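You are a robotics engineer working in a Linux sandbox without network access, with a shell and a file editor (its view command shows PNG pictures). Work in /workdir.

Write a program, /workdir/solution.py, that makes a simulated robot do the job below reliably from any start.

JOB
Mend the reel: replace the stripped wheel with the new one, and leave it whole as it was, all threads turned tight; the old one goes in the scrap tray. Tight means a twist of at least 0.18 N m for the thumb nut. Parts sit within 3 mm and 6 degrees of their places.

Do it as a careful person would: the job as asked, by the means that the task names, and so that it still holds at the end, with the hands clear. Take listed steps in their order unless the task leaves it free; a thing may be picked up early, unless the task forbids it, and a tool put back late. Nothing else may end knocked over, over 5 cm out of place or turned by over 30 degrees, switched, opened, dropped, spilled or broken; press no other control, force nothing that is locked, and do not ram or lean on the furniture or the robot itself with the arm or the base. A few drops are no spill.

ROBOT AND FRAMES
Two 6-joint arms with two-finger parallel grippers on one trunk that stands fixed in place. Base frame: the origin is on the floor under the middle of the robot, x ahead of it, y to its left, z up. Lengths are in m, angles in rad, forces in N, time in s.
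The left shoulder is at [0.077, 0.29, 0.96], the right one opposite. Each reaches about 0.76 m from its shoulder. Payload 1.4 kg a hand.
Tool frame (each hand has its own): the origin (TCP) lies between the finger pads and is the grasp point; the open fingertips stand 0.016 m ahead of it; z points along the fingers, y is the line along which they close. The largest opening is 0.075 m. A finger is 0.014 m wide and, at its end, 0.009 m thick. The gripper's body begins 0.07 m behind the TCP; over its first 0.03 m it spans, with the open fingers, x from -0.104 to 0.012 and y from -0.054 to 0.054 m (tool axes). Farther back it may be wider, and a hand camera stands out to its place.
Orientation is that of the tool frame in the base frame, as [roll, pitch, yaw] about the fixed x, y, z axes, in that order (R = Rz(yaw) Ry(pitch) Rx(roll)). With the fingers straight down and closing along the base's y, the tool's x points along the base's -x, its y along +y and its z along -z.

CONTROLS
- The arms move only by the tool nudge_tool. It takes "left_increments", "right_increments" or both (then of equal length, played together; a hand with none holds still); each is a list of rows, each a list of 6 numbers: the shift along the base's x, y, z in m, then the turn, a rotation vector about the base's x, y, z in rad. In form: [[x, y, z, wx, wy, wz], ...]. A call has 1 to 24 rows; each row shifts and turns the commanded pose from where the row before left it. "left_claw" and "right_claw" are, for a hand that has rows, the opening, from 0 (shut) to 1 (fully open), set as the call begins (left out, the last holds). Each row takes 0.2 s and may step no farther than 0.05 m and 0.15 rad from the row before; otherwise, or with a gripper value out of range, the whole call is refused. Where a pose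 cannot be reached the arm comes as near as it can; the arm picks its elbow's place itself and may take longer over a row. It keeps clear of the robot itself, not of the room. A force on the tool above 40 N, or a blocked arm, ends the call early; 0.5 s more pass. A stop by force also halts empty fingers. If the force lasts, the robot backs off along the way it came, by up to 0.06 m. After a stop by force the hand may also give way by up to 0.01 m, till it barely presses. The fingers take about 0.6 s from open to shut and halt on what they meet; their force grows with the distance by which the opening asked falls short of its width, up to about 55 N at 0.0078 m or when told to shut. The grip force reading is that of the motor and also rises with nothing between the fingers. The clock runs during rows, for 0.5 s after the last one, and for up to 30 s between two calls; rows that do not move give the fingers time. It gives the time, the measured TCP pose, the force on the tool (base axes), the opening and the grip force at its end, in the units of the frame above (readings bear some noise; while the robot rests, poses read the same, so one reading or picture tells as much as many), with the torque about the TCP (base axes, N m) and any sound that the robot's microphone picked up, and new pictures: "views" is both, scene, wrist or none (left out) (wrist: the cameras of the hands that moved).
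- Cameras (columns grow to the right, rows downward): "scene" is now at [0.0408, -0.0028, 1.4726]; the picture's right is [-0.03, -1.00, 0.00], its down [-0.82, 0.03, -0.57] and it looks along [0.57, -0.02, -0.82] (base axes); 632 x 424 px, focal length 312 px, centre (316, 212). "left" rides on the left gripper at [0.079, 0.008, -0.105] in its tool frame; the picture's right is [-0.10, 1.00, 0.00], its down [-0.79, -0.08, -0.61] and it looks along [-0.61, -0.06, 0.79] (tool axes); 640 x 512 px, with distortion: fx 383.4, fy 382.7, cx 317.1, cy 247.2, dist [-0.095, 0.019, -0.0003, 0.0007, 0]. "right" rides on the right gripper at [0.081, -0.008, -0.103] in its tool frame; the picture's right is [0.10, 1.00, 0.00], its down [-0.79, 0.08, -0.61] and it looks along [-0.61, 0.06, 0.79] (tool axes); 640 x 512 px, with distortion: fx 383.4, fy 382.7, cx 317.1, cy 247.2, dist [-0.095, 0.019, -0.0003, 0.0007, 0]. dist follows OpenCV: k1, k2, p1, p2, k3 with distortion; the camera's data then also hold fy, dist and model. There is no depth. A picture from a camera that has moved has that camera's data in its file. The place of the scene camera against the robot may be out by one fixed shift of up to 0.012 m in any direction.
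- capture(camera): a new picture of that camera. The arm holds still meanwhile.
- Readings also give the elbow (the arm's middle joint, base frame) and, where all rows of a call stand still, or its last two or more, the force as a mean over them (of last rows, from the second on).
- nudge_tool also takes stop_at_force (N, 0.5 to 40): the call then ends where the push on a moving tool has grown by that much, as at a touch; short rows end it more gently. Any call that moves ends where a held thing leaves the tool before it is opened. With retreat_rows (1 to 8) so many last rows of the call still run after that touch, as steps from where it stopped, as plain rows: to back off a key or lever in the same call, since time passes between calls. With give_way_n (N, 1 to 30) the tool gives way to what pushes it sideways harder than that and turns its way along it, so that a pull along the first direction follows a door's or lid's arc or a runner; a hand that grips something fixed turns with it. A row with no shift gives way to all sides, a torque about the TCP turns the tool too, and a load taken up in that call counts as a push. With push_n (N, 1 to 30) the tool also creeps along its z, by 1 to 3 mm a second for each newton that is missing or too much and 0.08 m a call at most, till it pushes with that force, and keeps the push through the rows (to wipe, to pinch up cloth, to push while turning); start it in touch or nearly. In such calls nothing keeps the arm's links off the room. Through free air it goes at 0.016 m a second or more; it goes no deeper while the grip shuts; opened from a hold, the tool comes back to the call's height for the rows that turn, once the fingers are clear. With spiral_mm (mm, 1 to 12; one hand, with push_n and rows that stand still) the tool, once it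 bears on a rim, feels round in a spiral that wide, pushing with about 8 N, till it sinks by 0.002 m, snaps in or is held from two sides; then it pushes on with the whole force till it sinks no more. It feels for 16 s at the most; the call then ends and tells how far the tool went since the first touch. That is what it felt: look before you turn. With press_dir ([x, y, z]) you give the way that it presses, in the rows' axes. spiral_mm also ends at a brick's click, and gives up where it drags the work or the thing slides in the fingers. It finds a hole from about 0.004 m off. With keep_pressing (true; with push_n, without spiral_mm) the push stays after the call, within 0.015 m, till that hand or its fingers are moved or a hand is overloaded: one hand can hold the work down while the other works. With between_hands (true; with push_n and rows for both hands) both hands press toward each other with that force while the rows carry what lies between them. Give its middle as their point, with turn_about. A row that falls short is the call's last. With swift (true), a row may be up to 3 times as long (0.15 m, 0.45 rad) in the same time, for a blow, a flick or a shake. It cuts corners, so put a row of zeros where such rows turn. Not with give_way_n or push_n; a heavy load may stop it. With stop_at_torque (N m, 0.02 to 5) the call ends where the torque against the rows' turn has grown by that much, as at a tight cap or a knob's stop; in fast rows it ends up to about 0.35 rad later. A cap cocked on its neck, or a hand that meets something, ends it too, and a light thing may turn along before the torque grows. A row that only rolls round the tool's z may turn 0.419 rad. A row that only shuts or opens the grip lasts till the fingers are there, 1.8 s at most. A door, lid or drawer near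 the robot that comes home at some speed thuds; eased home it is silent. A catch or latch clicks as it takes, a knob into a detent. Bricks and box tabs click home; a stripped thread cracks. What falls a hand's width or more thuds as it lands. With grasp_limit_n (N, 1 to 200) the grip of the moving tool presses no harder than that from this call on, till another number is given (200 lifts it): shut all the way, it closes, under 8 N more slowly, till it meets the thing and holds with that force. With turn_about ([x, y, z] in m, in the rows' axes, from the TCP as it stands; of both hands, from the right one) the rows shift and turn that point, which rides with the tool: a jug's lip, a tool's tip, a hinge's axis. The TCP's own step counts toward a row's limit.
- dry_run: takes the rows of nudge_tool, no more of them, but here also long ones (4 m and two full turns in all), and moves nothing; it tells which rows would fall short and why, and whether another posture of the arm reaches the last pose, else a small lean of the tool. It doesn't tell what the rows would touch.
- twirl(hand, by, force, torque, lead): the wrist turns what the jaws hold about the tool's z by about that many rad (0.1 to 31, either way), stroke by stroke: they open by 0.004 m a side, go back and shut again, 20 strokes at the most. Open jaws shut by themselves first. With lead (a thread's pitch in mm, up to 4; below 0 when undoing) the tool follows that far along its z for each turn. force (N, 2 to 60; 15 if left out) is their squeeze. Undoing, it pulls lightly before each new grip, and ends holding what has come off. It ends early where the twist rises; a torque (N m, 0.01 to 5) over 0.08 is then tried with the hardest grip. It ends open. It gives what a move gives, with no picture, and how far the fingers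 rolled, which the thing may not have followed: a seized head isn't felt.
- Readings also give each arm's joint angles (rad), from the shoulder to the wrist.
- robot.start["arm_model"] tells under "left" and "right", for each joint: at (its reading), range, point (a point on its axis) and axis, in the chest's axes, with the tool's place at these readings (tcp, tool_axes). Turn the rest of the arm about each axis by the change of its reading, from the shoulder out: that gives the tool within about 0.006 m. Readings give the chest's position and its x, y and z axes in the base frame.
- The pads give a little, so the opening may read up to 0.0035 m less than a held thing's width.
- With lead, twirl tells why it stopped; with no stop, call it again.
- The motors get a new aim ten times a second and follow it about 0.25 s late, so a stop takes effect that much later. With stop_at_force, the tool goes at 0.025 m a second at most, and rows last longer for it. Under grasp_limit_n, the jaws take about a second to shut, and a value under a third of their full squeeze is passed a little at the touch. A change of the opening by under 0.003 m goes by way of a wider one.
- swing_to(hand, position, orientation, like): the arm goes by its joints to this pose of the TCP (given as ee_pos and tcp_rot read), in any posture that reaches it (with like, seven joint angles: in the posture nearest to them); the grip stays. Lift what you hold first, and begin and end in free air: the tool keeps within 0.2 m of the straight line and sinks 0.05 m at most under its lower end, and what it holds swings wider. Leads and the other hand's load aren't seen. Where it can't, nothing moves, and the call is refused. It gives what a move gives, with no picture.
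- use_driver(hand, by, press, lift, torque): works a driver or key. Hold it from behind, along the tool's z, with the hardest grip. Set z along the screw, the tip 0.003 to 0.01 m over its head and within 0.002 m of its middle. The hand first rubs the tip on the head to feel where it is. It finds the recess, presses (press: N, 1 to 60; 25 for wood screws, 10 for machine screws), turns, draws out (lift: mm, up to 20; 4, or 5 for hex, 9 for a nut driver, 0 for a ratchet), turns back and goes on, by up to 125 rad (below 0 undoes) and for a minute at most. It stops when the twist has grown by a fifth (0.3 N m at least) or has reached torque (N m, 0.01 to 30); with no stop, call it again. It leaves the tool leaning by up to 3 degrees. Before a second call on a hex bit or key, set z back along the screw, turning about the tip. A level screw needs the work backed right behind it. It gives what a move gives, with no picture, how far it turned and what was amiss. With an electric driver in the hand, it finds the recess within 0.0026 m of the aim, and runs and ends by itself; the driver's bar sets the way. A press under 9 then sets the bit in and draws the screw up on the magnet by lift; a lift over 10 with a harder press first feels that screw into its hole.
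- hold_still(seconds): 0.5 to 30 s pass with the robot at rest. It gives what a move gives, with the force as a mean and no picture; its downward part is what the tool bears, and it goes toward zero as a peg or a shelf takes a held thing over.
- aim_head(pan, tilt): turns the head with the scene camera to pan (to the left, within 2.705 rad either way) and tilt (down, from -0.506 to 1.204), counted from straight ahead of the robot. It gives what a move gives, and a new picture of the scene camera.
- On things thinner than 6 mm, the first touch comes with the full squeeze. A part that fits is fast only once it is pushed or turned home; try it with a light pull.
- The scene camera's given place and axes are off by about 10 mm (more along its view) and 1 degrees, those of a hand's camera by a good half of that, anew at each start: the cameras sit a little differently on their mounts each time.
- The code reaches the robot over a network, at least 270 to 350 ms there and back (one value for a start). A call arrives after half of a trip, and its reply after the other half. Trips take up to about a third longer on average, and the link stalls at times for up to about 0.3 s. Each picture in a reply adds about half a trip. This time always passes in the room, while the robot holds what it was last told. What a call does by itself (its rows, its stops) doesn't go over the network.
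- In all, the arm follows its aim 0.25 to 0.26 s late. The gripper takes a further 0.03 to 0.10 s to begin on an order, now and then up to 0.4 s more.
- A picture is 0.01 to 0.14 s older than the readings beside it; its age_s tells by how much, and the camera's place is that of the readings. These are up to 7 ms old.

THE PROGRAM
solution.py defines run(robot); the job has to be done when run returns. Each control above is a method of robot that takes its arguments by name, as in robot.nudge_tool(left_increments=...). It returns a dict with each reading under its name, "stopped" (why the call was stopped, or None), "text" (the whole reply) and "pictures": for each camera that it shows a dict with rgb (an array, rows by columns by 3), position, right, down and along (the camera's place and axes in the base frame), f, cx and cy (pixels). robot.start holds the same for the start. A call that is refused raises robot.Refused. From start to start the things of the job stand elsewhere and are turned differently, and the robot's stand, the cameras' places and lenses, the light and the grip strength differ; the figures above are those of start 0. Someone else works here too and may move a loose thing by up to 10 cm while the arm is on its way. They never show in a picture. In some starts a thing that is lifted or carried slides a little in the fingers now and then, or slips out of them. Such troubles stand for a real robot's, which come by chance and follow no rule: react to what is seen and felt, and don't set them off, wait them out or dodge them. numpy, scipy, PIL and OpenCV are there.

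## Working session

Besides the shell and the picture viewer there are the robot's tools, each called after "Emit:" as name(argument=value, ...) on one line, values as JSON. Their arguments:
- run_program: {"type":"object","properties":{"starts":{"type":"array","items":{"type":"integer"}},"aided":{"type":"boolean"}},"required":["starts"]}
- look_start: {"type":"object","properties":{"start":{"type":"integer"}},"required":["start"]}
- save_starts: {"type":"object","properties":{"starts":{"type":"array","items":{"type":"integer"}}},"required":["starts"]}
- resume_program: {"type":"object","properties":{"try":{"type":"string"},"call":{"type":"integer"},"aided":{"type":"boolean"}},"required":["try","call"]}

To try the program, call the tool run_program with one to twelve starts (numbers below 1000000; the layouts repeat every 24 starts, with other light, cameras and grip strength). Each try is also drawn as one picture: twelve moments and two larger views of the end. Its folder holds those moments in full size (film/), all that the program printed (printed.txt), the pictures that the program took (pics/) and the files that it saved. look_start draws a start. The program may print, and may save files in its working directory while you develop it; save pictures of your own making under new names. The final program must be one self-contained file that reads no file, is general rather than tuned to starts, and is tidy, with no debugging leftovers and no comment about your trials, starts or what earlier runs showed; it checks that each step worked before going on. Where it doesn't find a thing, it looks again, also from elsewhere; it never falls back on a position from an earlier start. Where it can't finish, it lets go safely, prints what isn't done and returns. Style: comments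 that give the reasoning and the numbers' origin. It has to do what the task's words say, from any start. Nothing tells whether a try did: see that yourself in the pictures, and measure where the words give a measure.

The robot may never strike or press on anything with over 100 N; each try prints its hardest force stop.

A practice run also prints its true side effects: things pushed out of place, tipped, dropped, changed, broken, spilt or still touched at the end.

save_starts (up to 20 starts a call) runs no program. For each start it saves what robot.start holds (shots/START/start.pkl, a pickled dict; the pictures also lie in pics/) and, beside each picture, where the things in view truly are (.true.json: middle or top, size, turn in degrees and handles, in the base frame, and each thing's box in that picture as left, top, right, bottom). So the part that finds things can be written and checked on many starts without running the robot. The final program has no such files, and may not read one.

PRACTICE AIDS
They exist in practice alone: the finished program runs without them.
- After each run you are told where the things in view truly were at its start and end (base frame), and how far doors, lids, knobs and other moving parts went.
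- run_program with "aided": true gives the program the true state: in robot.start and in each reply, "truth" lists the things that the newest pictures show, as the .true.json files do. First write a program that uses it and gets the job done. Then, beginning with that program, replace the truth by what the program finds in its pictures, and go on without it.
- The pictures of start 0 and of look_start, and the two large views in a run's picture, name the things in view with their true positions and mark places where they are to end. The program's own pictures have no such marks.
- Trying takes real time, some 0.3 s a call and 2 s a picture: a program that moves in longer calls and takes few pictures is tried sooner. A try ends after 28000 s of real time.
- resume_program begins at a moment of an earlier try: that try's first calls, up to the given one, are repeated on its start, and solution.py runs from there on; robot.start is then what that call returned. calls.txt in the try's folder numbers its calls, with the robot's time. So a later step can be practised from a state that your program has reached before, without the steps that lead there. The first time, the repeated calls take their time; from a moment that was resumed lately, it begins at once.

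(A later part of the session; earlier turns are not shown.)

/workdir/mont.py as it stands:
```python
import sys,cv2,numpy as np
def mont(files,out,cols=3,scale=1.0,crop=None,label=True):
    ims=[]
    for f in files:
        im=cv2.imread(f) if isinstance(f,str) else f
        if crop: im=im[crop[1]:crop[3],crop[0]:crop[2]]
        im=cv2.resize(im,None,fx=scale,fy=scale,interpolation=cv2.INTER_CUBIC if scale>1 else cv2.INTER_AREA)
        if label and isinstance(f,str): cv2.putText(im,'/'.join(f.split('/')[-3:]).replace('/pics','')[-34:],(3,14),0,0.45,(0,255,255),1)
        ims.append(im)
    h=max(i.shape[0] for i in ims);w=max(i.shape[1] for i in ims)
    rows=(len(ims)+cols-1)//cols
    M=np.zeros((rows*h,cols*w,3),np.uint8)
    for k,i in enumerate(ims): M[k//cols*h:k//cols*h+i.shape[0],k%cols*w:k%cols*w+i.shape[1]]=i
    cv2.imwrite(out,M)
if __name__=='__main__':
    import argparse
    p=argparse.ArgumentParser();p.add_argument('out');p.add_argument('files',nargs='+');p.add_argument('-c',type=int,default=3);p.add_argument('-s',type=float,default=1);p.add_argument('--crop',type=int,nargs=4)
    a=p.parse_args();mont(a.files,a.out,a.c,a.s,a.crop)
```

Emit:
run_program(starts=[1], aided=true)

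```text
start 1: the program ran to its end; ended at 44 s after 19 calls; force stops 0; side effects: none; picture: runs/004_start1/film.png
truly, at the start (base frame, m): reel case middle [0.501, -0.07, 0.785], turned -90.0 degrees; new wheel middle [0.548, -0.223, 0.752], turned 80.0 degrees; reel lid middle [0.49, -0.07, 0.79], turned -90.0 degrees; thumb nut middle [0.49, -0.07, 0.809], turned -90.0 degrees; scrap tray top [0.6, 0.12, 0.744], turned -90.0 degrees; scrap tray middle [0.6, 0.12, 0.755], turned -90.0 degrees; leaflet middle [0.721, -0.19, 0.873], turned -88.0 degrees
truly, at the end (base frame, m): reel case middle [0.5, -0.07, 0.785], turned -90.0 degrees; new wheel middle [0.548, -0.223, 0.752], turned 80.0 degrees; reel lid middle [0.489, -0.07, 0.79], turned -90.0 degrees; thumb nut middle [0.489, -0.07, 0.809], turned -90.0 degrees; scrap tray top [0.6, 0.12, 0.744], turned -90.0 degrees; leaflet middle [0.721, -0.19, 0.873], turned -88.0 degrees; scrap tray middle [0.6, 0.12, 0.755], turned -90.0 degrees
7.8 -7.9 31.5] [-0.21 -9.34 -0.05] [5.9, 2.0, -0.5] None
right err [-8.8 -4.9 55.8] [ 1.05e+00 -1.10e+01  1.00e-02] [-2.3, -1.7, 1.5] None
right err [-6.7 -5.7 -9.3] [-1.34 -0.06 -6.39] [2.1, 0.5, -1.5] None
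right err [  0.5  -7.8 -10.7] [-1.19  0.95 -0.48] [-4.1, -3.7, -3.0] None
right err [ -8.8   5.1 -10.2] [ 0.42  1.76 73.18] [1.7, -0.1, -1.2] None
right err [-37.3 106.7   8.5] [-0.65 -2.55 47.95] [4.5, 2.7, 0.1] None
right err [-8.2 34.8 32.4] [-0.42 -2.67 15.77] [-4.2, -0.6, 2.5] None
clock: 40.3
left_ee_pos: [0.3, 0.3524, 0.9977]
left_tcp_rot: [3.129, 0.0, -3.136]
left_force: [1.9, 0.2, 0.3]
left_ft_torque: [0.05, -0.06, 0.02]
left_width: 0.075
left_finger_force: 0.1
left_joint angles: [-0.176, 0.063, 0.0, 1.689, 1.386, 1.583, -0.171]
left_elbow: [0.0956, 0.3049, 1.2235]
right_ee_pos: [0.5398, -0.1882, 0.8224]
right_tcp_rot: [-3.128, 0.045, -2.866]
right_force: [-4.2, -0.6, 2.5]
right_ft_torque: [-0.02, -0.1, 0.01]
right_width: 0.0749
right_finger_force: 0.0
right_joint angles: [0.236, 1.342, 0.0, 0.29, 1.463, 1.583, -0.038]
right_elbow: [0.3299, -0.2359, 1.0197]
right hand out of reach, approached as far as the arm can: row 7 (row 7: joint 4 at its end (1 is at the shoulder); short by 0.015 m and 0.087 rad)
right joints allow a turn about the tool's z of: [0.175, -0.175]
chest position: [0.0001, -0.0001, 0.9599]
chest axes: [[1.0, 0.0, 0.0], [0.0, 1.0, 0.0], [0.0, 0.0, 1.0]]
head pan, tilt: [-0.084, 0.97]
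[{'name': 'reel case', 'centre': [0.5, -0.07, 0.785], 'size': [0.08, 0.102, 0.062], 'yaw': -90.0, 'tilt': 0, 'foot_top_z': [0.754, 0.816]}, {'name': 'new wheel', 'centre': [0.548, -0.223, 0.752], 'size': [0.049, 0.049, 0.025], 'yaw': 80.0, 'tilt': 0, 'foot_top_z': [0.74, 0.765]}, {'name': 'reel lid', 'centre': [0.489, -0.07, 0.79], 'size': [0.08, 0.08, 0.023], 'yaw': -90.0, 'tilt': 0, 'foot_top_z': [0.779, 0.802]}, {'name': 'thumb nut', 'centre': [0.489, -0.07, 0.809], 'size': [0.028, 0.028, 0.015], 'yaw': -90.0, 'tilt': 0, 'foot_top_z': [0.802, 0.817]}, {'name': 'scrap tray', 'top': [0.6, 0.12, 0.744], 'size': [0.114, 0.114], 'yaw': -90.0}, {'name': 'leaflet', 'centre': [0.721, -0.19, 0.873], 'size': [0.42, 0.193, 0.265], 'yaw': -88.0, 'tilt': 0, 'foot_top_z': [0.74, 1.005]}, {'name': 'scrap tray', 'centre': [0.6, 0.12, 0.755], 'size': [0.12, 0.12, 0.03], 'yaw': -90.0, 'tilt': 0, 'foot_top_z': [0.74, 0.77]}]
dict_keys(['stopped', 'text', 'taken', 'truth', 'pictures']) taken
right err [-10.   -1.7 -20. ] [-0.33  3.61  0.22] [-3.2, 0.4, -3.9] None
```

```bash
cd /workdir; cat runs/004_start1/printed.txt | cut -c1-400 | head -60; ls runs/004_start1 runs/004_start1/pics; cat runs/004_start1/calls.txt | cut -c1-200
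```

```text
[{'name': 'reel case', 'centre': [0.501, -0.07, 0.785], 'size': [0.08, 0.102, 0.062], 'yaw': -90.0, 'tilt': 0, 'foot_top_z': [0.754, 0.816]}, {'name': 'new wheel', 'centre': [0.548, -0.223, 0.752], 'size': [0.049, 0.049, 0.025], 'yaw': 80.0, 'tilt': 0, 'foot_top_z': [0.74, 0.765]}, {'name': 'reel lid', 'centre': [0.49, -0.07, 0.79], 'size': [0.08, 0.08, 0.023], 'yaw': -90.0, 'tilt': 0, 'foot_top_z
left err [ 0.2  2.5 -3. ] [0.72 0.23 0.26] [2.0, 0.5, -0.5] None
clock: 2.9
left_ee_pos: [0.3002, 0.3525, 0.997]
left_tcp_rot: [3.129, -0.004, -3.137]
left_force: [2.0, 0.5, -0.5]
left_mean force: [1.41, -0.13, -0.82]
left_ft_torque: [0.06, -0.06, 0.04]
left_width: 0.075
left_finger_force: 0.0
left_joint angles: [-0.175, 0.066, 0.0, 1.691, 1.386, 1.585, -0.171]
left_elbow: [0.0962, 0.3077, 1.2208]
right_ee_pos: [0.3587, -0.232, 0.9714]
right_tcp_rot: [3.136, -0.019, -3.14]
right_force: [0.6, -0.4, 0.0]
right_mean force: [0.11, -0.16, 0.12]
right_ft_torque: [0.0, -0.03, -0.02]
right_width: 0.0749
right_finger_force: 0.1
right_joint angles: [0.192, 0.312, 0.0, 1.499, 1.347, 1.562, 0.19]
right_elbow: [0.1599, -0.2807, 1.209]
left joints allow a turn about the tool's z of: [1.92, -2.269]
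chest position: [0.0001, -0.0001, 0.9599]
chest axes: [[1.0, 0.0, 0.0], [0.0, 1.0, 0.0], [0.0, 0.0, 1.0]]
head pan, tilt: [-0.084, 0.97]
right err [ 3.9  2.6 -1.3] [ 0.03 -0.17 -0.09] [3.6, 1.1, 2.0] None
dict_keys(['stopped', 'text', 'clock', 'left_ee_pos', 'left_tcp_rot', 'left_force', 'left_mean force', 'left_ft_torque', 'left_width', 'left_finger_force', 'left_joint angles', 'left_elbow', 'right_ee_pos', 'right_tcp_rot', 'right_force', 'right_mean force', 'right_ft_torque', 'right_width', 'right_finger_force', 'right_joint angles', 'right_elbow', "right joints allow a turn about the tool's z of
[{'name': 'reel case', 'centre': [0.501, -0.07, 0.785], 'size': [0.08, 0.102, 0.062], 'yaw': -90.0, 'tilt': 0, 'foot_top_z': [0.754, 0.816]}, {'name': 'new wheel', 'centre': [0.548, -0.223, 0.752], 'size': [0.049, 0.049, 0.025], 'yaw': 80.0, 'tilt': 0, 'foot_top_z': [0.74, 0.765]}, {'name': 'reel lid', 'centre': [0.49, -0.07, 0.79], 'size': [0.08, 0.08, 0.023], 'yaw': -90.0, 'tilt': 0, 'foot_top_z
right err [-5.2 -4.   3.2] [-0.02  0.19  0.18] [-1.8, -1.4, 0.5] None
right err [-0.6 -1.   0. ] [0.15 0.02 0.24] [-5.7, -3.9, -2.0] None
right err [ 2.4  2.9 -6.1] [-0.35  0.54 -0.95] [5.9, 2.1, 1.2] None
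right err [-0.6  0.5 -2.9] [0.15 0.6  0.24] [5.2, 1.3, 1.4] None
right err [ 1.2  0.5 17.4] [ 0.22 -1.98  0.21] [0.6, 1.0, 2.4] None
right err [-2.2 -1.6 -6.7] [-0.07  0.19  0.54] [-4.1, -1.6, 0.0] None
right err [ 1.3 -1.9 -0.4] [-0.15  0.42 -0.18] [-5.6, -2.9, -1.7] None
right err [ 23.7 -15.1 -12.6] [ -1.68 -11.8   -0.08] [-0.9, -0.1, 0.0] None
right err [17.8 -7.9 31.5] [-0.21 -9.34 -0.05] [5.9, 2.0, -0.5] None
right err [-8.8 -4.9 55.8] [ 1.05e+00 -1.10e+01  1.00e-02] [-2.3, -1.7, 1.5] None
right err [-6.7 -5.7 -9.3] [-1.34 -0.06 -6.39] [2.1, 0.5, -1.5] None
right err [  0.5  -7.8 -10.7] [-1.19  0.95 -0.48] [-4.1, -3.7, -3.0] None
right err [ -8.8   5.1 -10.2] [ 0.42  1.76 73.18] [1.7, -0.1, -1.2] None
right err [-37.3 106.7   8.5] [-0.65 -2.55 47.95] [4.5, 2.7, 0.1] None
right err [-8.2 34.8 32.4] [-0.42 -2.67 15.77] [-4.2, -0.6, 2.5] None
clock: 40.3
left_ee_pos: [0.3, 0.3524, 0.9977]
left_tcp_rot: [3.129, 0.0, -3.136]
left_force: [1.9, 0.2, 0.3]
left_ft_torque: [0.05, -0.06, 0.02]
left_width: 0.075
left_finger_force: 0.1
left_joint angles: [-0.176, 0.063, 0.0, 1.689, 1.386, 1.583, -0.171]
left_elbow: [0.0956, 0.3049, 1.2235]
right_ee_pos: [0.5398, -0.1882, 0.8224]
right_tcp_rot: [-3.128, 0.045, -2.866]
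right_force: [-4.2, -0.6, 2.5]
right_ft_torque: [-0.02, -0.1, 0.01]
right_width: 0.0749
right_finger_force: 0.0
right_joint angles: [0.236, 1.342, 0.0, 0.29, 1.463, 1.583, -0.038]
right_elbow: [0.3299, -0.2359, 1.0197]
runs/004_start1:
calls.txt
film
film.png
pics
printed.txt
solution.py

runs/004_start1/pics:
000_left.json
000_left.png
000_right.json
000_right.png
000_scene.json
000_scene.png
002_scene.json
002_scene.png
003_right.json
003_right.png
004_right.json
004_right.png
006_right.json
006_right.png
007_right.json
007_right.png
008_right.json
008_right.png
010_right.json
010_right.png
011_right.json
011_right.png
012_right.json
012_right.png
014_right.json
014_right.png
015_right.json
015_right.png
016_right.json
016_right.png
018_right.json
018_right.png
019_right.json
019_right.png
021_right.json
021_right.png
022_right.json
022_right.png
023_right.json
023_right.png
1 2.9 s nudge_tool
2 5.1 s nudge_tool
3 8.3 s nudge_tool
4 10.5 s nudge_tool
5 12.5 s nudge_tool
6 14.7 s nudge_tool
7 16.7 s nudge_tool
8 18.9 s nudge_tool
9 21.1 s nudge_tool
10 23.5 s nudge_tool
11 24.9 s nudge_tool
12 26.1 s nudge_tool
13 29.7 s nudge_tool
14 33.1 s nudge_tool
15 35.8 s nudge_tool
16 37.8 s nudge_tool
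17 40.3 s nudge_tool
18 40.8 s capture
19 43.4 s nudge_tool
```

View /workdir/runs/004_start1/film.png

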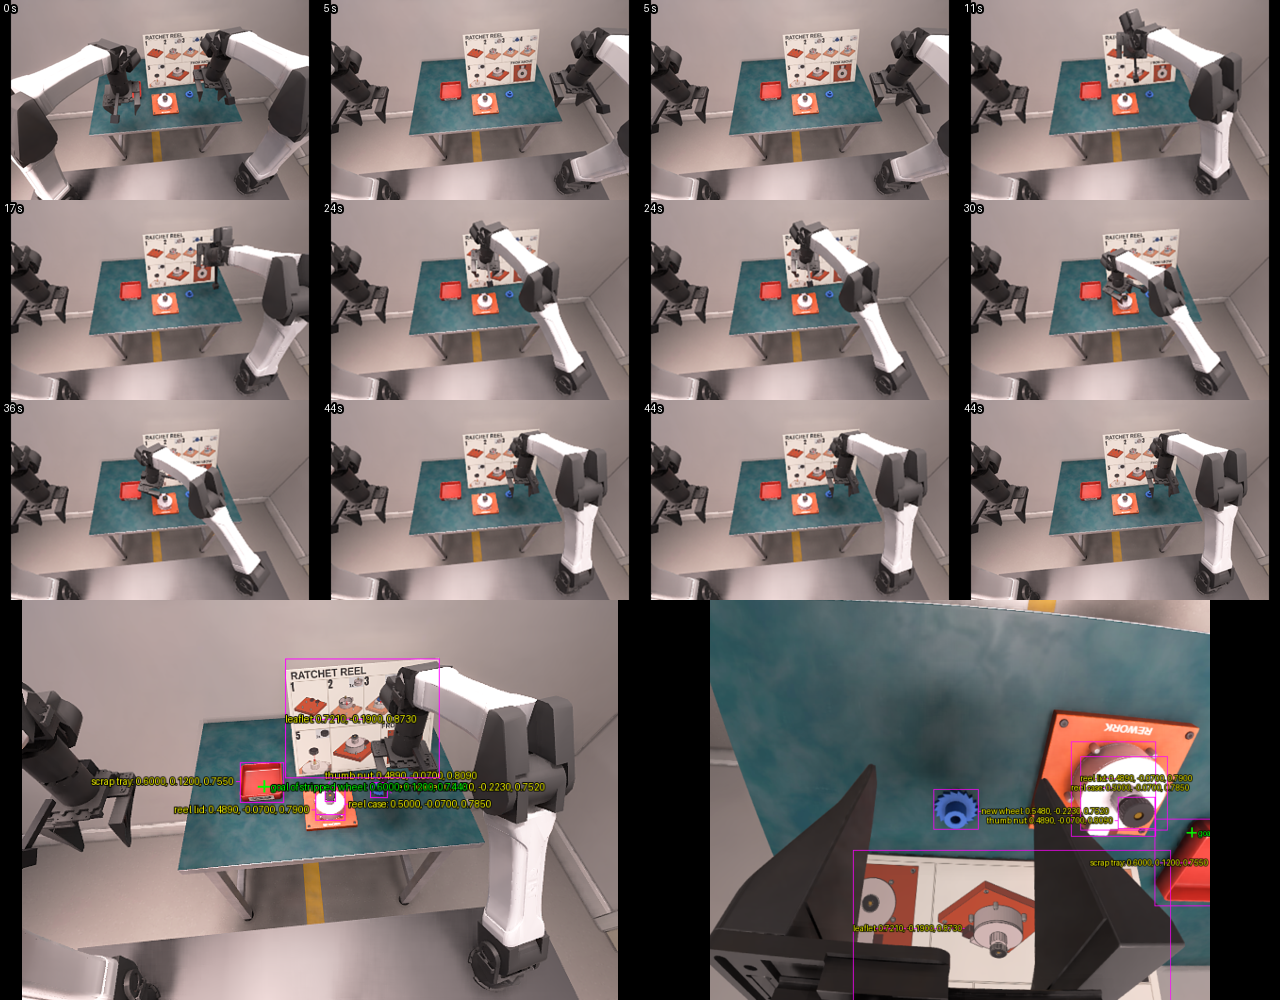

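```bash
cd /workdir; python3 - <<'E'
import cv2,glob
from mont import mont
fs=sorted(glob.glob('runs/004_start1/pics/0*_right.png'))[1:]
print(fs)
mont([cv2.rotate(cv2.imread(f),cv2.ROTATE_180) for f in fs[:6]],'v/a.png',3)
mont([cv2.rotate(cv2.imread(f),cv2.ROTATE_180) for f in fs[6:]],'v/b.png',3)
E
```

```text
['runs/004_start1/pics/003_right.png', 'runs/004_start1/pics/004_right.png', 'runs/004_start1/pics/006_right.png', 'runs/004_start1/pics/007_right.png', 'runs/004_start1/pics/008_right.png', 'runs/004_start1/pics/010_right.png', 'runs/004_start1/pics/011_right.png', 'runs/004_start1/pics/012_right.png', 'runs/004_start1/pics/014_right.png', 'runs/004_start1/pics/015_right.png', 'runs/004_start1/pics/016_right.png', 'runs/004_start1/pics/018_right.png', 'runs/004_start1/pics/019_right.png', 'runs/004_start1/pics/021_right.png', 'runs/004_start1/pics/022_right.png', 'runs/004_start1/pics/023_right.png']
```

View /workdir/v/a.png

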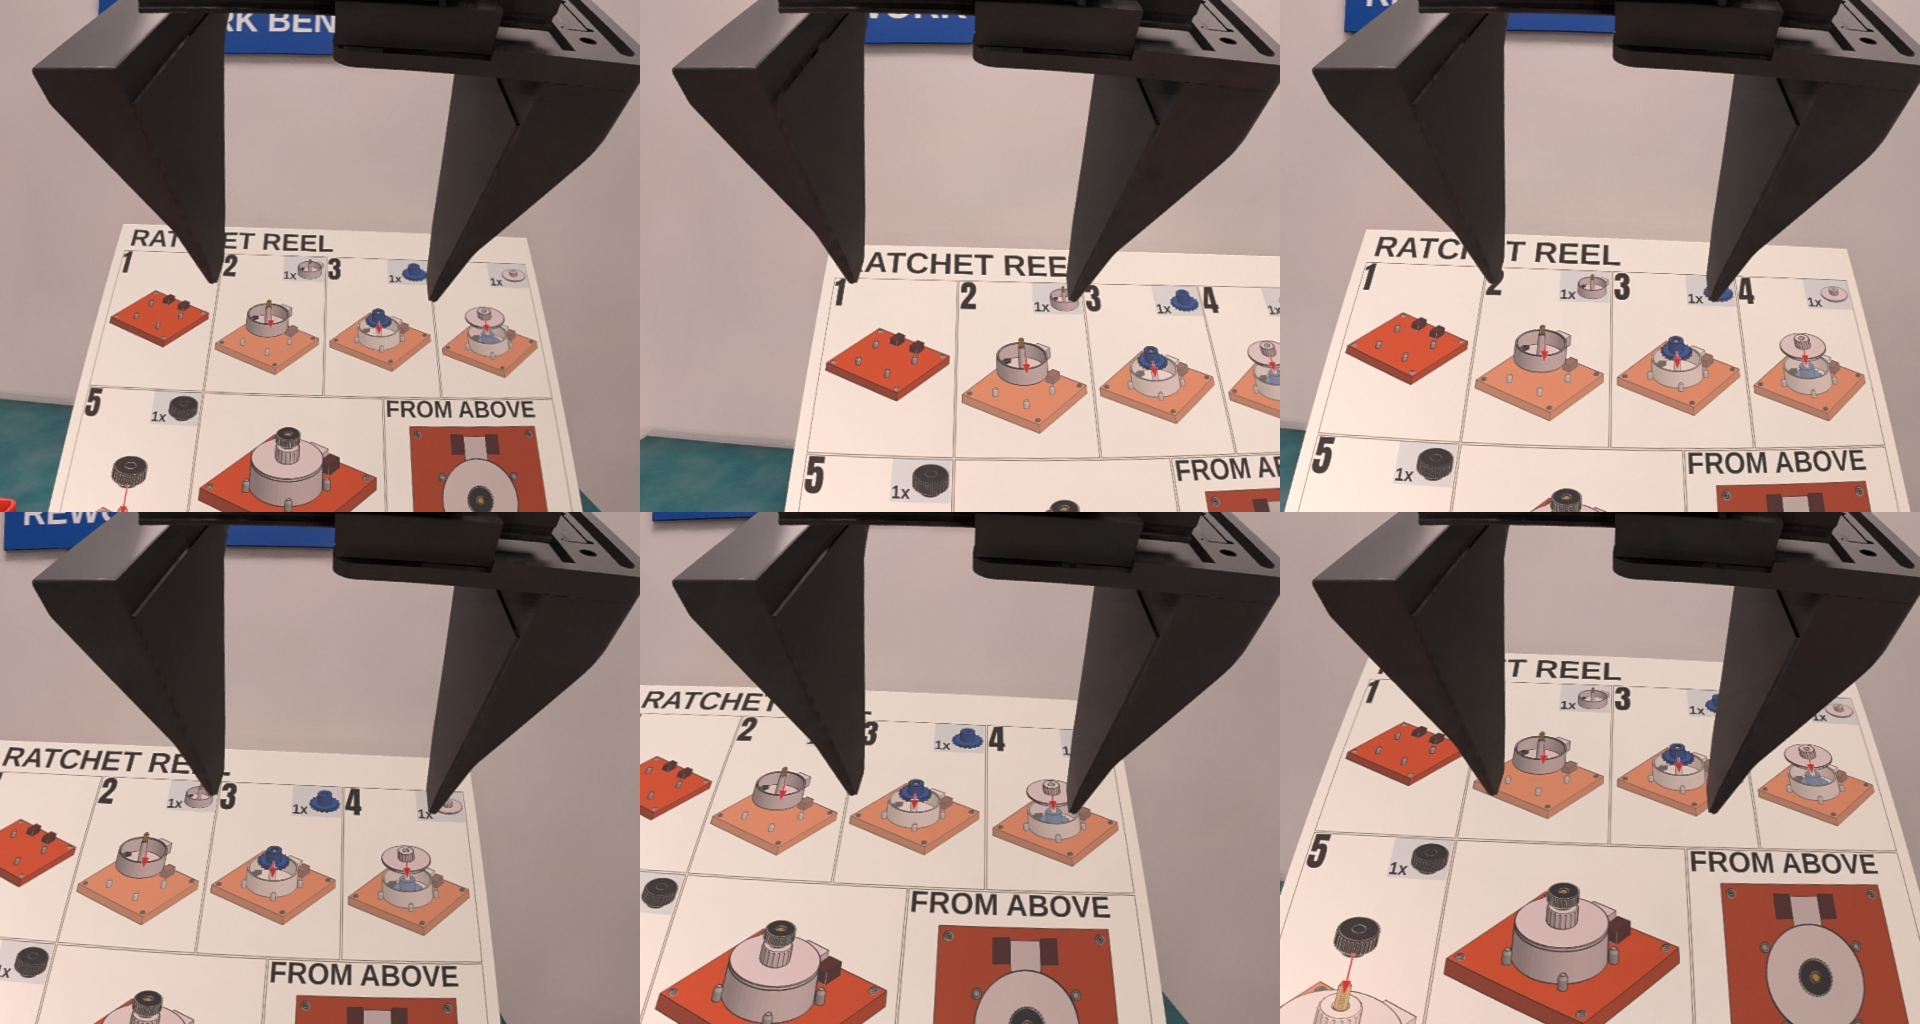

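View /workdir/v/b.png

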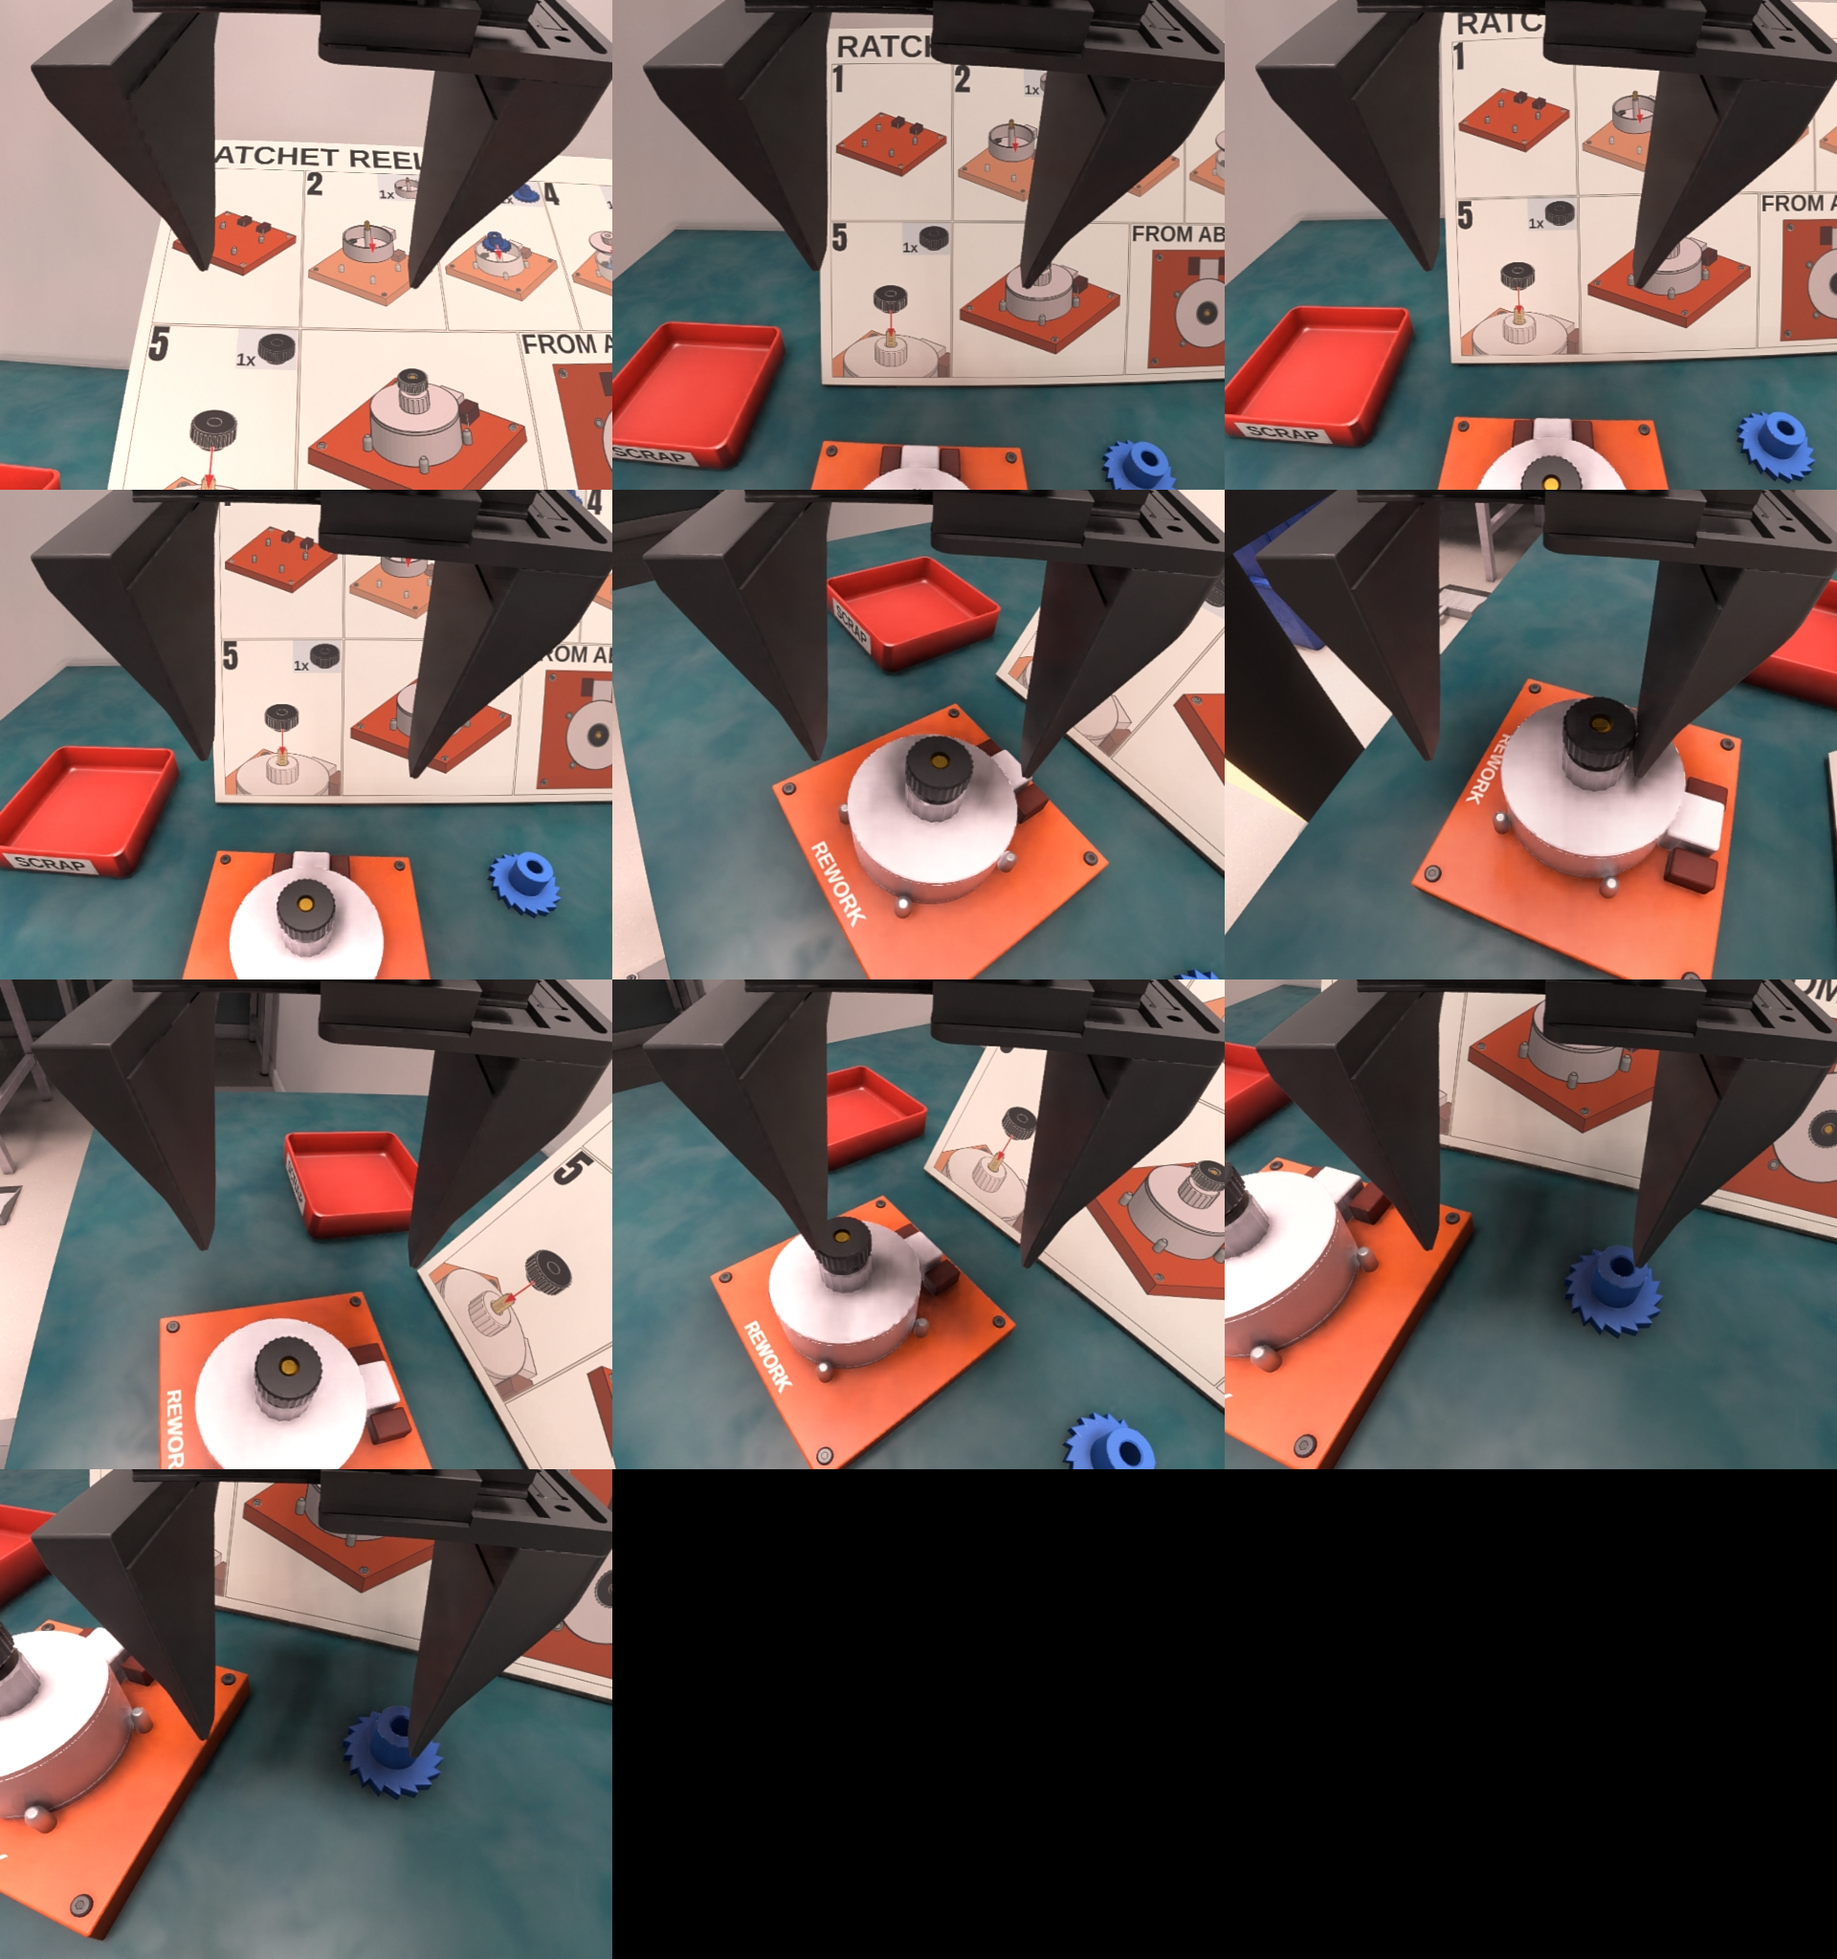

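```bash
cd /workdir; cat > kin.py <<'E'
import numpy as np, pickle
from scipy.spatial.transform import Rotation as Rot
DOWN=np.diag([-1.,1,-1])
def rv(w):
    return Rot.from_rotvec(w).as_matrix()
Rz=lambda a:rv([0,0,a]); Ry=lambda a:rv([0,a,0]); Rx=lambda a:rv([a,0,0])
class Arm:
    def __init__(s,start,h):
        m=start['arm_model'][h]; s.idx=[0,1,3,4,5,6]
        s.at=np.array(m['at'])[s.idx]; s.rng=np.array(m['range'])[s.idx]
        s.pt=np.array(m['point'])[s.idx]+start['chest position']; s.ax=np.array(m['axis'])[s.idx]
        s.ax/=np.linalg.norm(s.ax,axis=1)[:,None]
        s.tcp=np.array(m['tcp'])+start['chest position']; s.R=Rot.from_matrix(np.array(m['tool_axes']).T).as_matrix()
    def fk(s,q,jac=False):
        R=np.eye(3);t=np.zeros(3);A=[];P=[]
        for a,p,d in zip(s.ax,s.pt,np.asarray(q)-s.at):
            A.append(R@a);P.append(R@p+t)
            Q=rv(a*d); t=t+R@(p-Q@p); R=R@Q
        p=R@s.tcp+t; R=R@s.R
        if not jac: return p,R
        A=np.array(A);P=np.array(P)
        return p,R,np.vstack([np.cross(A,p-P).T,A.T]),P
    def ik(s,p,R,q=None,lim=True):
        q=s.at.copy() if q is None else np.array(q,float)
        for i in range(60):
            p0,R0,J,_=s.fk(q,True)
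            e=np.r_[p-p0,Rot.from_matrix(R@R0.T).as_rotvec()]
            if np.abs(e).max()<1e-5:break
            dq=np.linalg.solve(J.T@J+1e-5*np.eye(6),J.T@e)
            q+=dq*min(1,0.3/np.abs(dq).max())
            if lim:q=np.clip(q,s.rng[:,0],s.rng[:,1])
        return q,np.abs(e).max()
if __name__=='__main__':
    st=pickle.load(open('shots/1/start.pkl','rb'))
    A=Arm(st,'right')
    print(A.fk([0.236, 1.342, 0.29, 1.463, 1.583, -0.038]),[0.5398, -0.1882, 0.8224])
    np.set_printoptions(precision=2,suppress=True,linewidth=200)
    # radial reach
    for yaw in (0,45,90,120):
      print('yaw rel',yaw)
      for z in (0.755,0.78,0.81,0.84,0.87,0.9,0.95,1.0):
        ok=[];q=None
        for r in np.arange(0.15,0.7,0.01):
            q,e=A.ik(np.array([0.06+r,-0.3,z]),Rz(np.radians(yaw))@DOWN,q)
            if e<1e-4: ok.append(r)
        print(z,ok and (round(min(ok),2),round(max(ok),2)))
    print('lean')
    for lean in (5,10,20,30,45):
      for z in (0.76,0.81,0.87):
        ok=[];q=None
        for r in np.arange(0.15,0.8,0.01):
            q,e=A.ik(np.array([0.06+r,-0.3,z]),Ry(-np.radians(lean))@DOWN,q)
            if e<1e-4: ok.append(r)
        print(lean,z,ok and (round(min(ok),2),round(max(ok),2)))
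E
python3 kin.py; python3 - <<'E'
import json,glob,numpy as np
for s in range(24):
    th={}
    for f in glob.glob(f'/workdir/shots/{s}/pics/*.true.json'):
        for t in json.load(open(f))['things']:
            if 'centre' in t: th[t['name']]=np.array(t['centre'][:2])
    o=[]
    for n in ('thumb nut','new wheel','scrap tray'):
        if n in th:o.append('%s R %.3f L %.3f'%(n,np.linalg.norm(th[n]-[.06,-.3]),np.linalg.norm(th[n]-[.06,.3])))
    print(s,' | '.join(o), 'wheel rel',np.round(th['new wheel']-th['thumb nut'],3))
E
```

```text
(array([ 0.54000418, -0.18850361,  0.82257157]), array([[-9.61661959e-01, -2.69960210e-01,  4.82468754e-02],
       [-2.70317054e-01,  9.62770932e-01, -9.07498937e-04],
       [-4.62057006e-02, -1.39146604e-02, -9.98835029e-01]])) [0.5398, -0.1882, 0.8224]
yaw rel 0
0.755 (np.float64(0.15), np.float64(0.49))
0.78 (np.float64(0.15), np.float64(0.48))
0.81 (np.float64(0.15), np.float64(0.48))
0.84 (np.float64(0.15), np.float64(0.47))
0.87 (np.float64(0.15), np.float64(0.46))
0.9 (np.float64(0.15), np.float64(0.45))
0.95 (np.float64(0.15), np.float64(0.41))
1.0 (np.float64(0.15), np.float64(0.35))
yaw rel 45
0.755 (np.float64(0.15), np.float64(0.5))
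0.78 (np.float64(0.15), np.float64(0.5))
0.81 (np.float64(0.15), np.float64(0.49))
0.84 (np.float64(0.15), np.float64(0.48))
0.87 (np.float64(0.15), np.float64(0.47))
0.9 (np.float64(0.15), np.float64(0.46))
0.95 (np.float64(0.15), np.float64(0.42))
1.0 (np.float64(0.15), np.float64(0.36))
yaw rel 90
0.755 (np.float64(0.15), np.float64(0.53))
0.78 (np.float64(0.15), np.float64(0.53))
0.81 (np.float64(0.15), np.float64(0.52))
0.84 (np.float64(0.15), np.float64(0.52))
0.87 (np.float64(0.15), np.float64(0.5))
0.9 (np.float64(0.15), np.float64(0.49))
0.95 (np.float64(0.15), np.float64(0.45))
1.0 (np.float64(0.15), np.float64(0.39))
yaw rel 120
0.755 (np.float64(0.15), np.float64(0.55))
0.78 (np.float64(0.15), np.float64(0.55))
0.81 (np.float64(0.15), np.float64(0.54))
0.84 (np.float64(0.15), np.float64(0.54))
0.87 (np.float64(0.15), np.float64(0.53))
0.9 (np.float64(0.15), np.float64(0.51))
0.95 (np.float64(0.15), np.float64(0.48))
1.0 (np.float64(0.16), np.float64(0.41))
lean
5 0.76 (np.float64(0.15), np.float64(0.51))
5 0.81 (np.float64(0.15), np.float64(0.5))
5 0.87 (np.float64(0.15), np.float64(0.49))
10 0.76 (np.float64(0.15), np.float64(0.53))
10 0.81 (np.float64(0.15), np.float64(0.52))
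10 0.87 (np.float64(0.15), np.float64(0.51))
20 0.76 (np.float64(0.15), np.float64(0.57))
20 0.81 (np.float64(0.15), np.float64(0.56))
20 0.87 (np.float64(0.15), np.float64(0.55))
30 0.76 (np.float64(0.19), np.float64(0.61))
30 0.81 (np.float64(0.15), np.float64(0.61))
30 0.87 (np.float64(0.15), np.float64(0.59))
45 0.76 (np.float64(0.25), np.float64(0.67))
45 0.81 (np.float64(0.23), np.float64(0.67))
45 0.87 (np.float64(0.15), np.float64(0.66))
0 thumb nut R 0.542 L 0.508 | new wheel R 0.503 L 0.685 | scrap tray R 0.750 L 0.546 wheel rel [ 0.058 -0.21 ]
1 thumb nut R 0.488 L 0.567 | new wheel R 0.494 L 0.715 | scrap tray R 0.684 L 0.569 wheel rel [ 0.058 -0.153]
2 thumb nut R 0.542 L 0.508 | new wheel R 0.601 L 0.658 | scrap tray R 0.750 L 0.546 wheel rel [ 0.121 -0.09 ]
3 thumb nut R 0.466 L 0.601 | new wheel R 0.393 L 0.673 | scrap tray R 0.655 L 0.587 wheel rel [-0.04  -0.128]
4 thumb nut R 0.449 L 0.637 | new wheel R 0.423 L 0.750 | scrap tray R 0.628 L 0.608 wheel rel [-0.007 -0.149]
5 thumb nut R 0.355 L 0.574 | new wheel R 0.327 L 0.700 | scrap tray R 0.544 L 0.522 wheel rel [-0.004 -0.15 ]
6 thumb nut R 0.488 L 0.567 | new wheel R 0.443 L 0.667 | scrap tray R 0.684 L 0.569 wheel rel [ 0.003 -0.137]
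7 thumb nut R 0.466 L 0.601 | new wheel R 0.536 L 0.824 | scrap tray R 0.655 L 0.587 wheel rel [ 0.105 -0.207]
8 thumb nut R 0.355 L 0.574 | new wheel R 0.258 L 0.647 | scrap tray R 0.544 L 0.522 wheel rel [-0.072 -0.123]
9 thumb nut R 0.488 L 0.567 | new wheel R 0.415 L 0.488 | scrap tray R 0.684 L 0.569 wheel rel [-0.095  0.015]
10 thumb nut R 0.466 L 0.601 | new wheel R 0.350 L 0.653 | scrap tray R 0.655 L 0.587 wheel rel [-0.083 -0.133]
11 thumb nut R 0.458 L 0.510 | new wheel R 0.491 L 0.644 wheel rel [ 0.088 -0.103]
12 thumb nut R 0.488 L 0.567 | new wheel R 0.411 L 0.503 | scrap tray R 0.684 L 0.569 wheel rel [-0.089  0.   ]
13 thumb nut R 0.355 L 0.574 | new wheel R 0.421 L 0.751 | scrap tray R 0.544 L 0.522 wheel rel [ 0.09  -0.152]
14 thumb nut R 0.488 L 0.567 | new wheel R 0.476 L 0.687 | scrap tray R 0.684 L 0.569 wheel rel [ 0.036 -0.135]
15 thumb nut R 0.355 L 0.574 | new wheel R 0.366 L 0.764 | scrap tray R 0.544 L 0.522 wheel rel [ 0.028 -0.205]
16 thumb nut R 0.402 L 0.604 | new wheel R 0.430 L 0.775 | scrap tray R 0.585 L 0.564 wheel rel [ 0.048 -0.176]
17 thumb nut R 0.466 L 0.601 | new wheel R 0.589 L 0.680 | scrap tray R 0.655 L 0.587 wheel rel [0.123 0.024]
18 thumb nut R 0.542 L 0.508 | new wheel R 0.533 L 0.695 | scrap tray R 0.750 L 0.546 wheel rel [ 0.086 -0.195]
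19 thumb nut R 0.402 L 0.604 | new wheel R 0.408 L 0.766 | scrap tray R 0.585 L 0.564 wheel rel [ 0.025 -0.18 ]
20 thumb nut R 0.542 L 0.508 | new wheel R 0.686 L 0.600 | scrap tray R 0.750 L 0.546 wheel rel [0.133 0.062]
21 thumb nut R 0.449 L 0.637 | new wheel R 0.528 L 0.770 | scrap tray R 0.628 L 0.608 wheel rel [ 0.097 -0.092]
22 thumb nut R 0.488 L 0.567 | new wheel R 0.443 L 0.718 | scrap tray R 0.684 L 0.569 wheel rel [ 0.012 -0.196]
23 thumb nut R 0.402 L 0.604 | new wheel R 0.452 L 0.770 | scrap tray R 0.585 L 0.564 wheel rel [ 0.071 -0.154]
```

```bash
cd /workdir; python3 - <<'E'
import cv2,glob
from mont import mont
a=cv2.rotate(cv2.imread('runs/004_start1/pics/016_right.png'),cv2.ROTATE_180)[190:512,150:540]
b=cv2.rotate(cv2.imread('runs/004_start1/pics/018_right.png'),cv2.ROTATE_180)[190:512,180:570]
c=cv2.rotate(cv2.imread('runs/004_start1/pics/022_right.png'),cv2.ROTATE_180)[220:400,310:520]
d=cv2.rotate(cv2.imread('runs/004_start1/pics/010_right.png'),cv2.ROTATE_180)[210:390,90:480]
mont([cv2.resize(a,None,fx=2.4,fy=2.4,interpolation=2),cv2.resize(b,None,fx=2.4,fy=2.4,interpolation=2),cv2.resize(c,None,fx=4,fy=4,interpolation=2),cv2.resize(d,None,fx=2.4,fy=2.4,interpolation=2)],'v/a.png',2)
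E
python3 mont.py v/b.png shots/{0,1,2,3,4,5,6,7,8,9,10,11,12,13,14,15,16,17,18,19,20,21,22,23}/pics/000_right.png -c 6 -s 0.5
```

```text
(no output)
```

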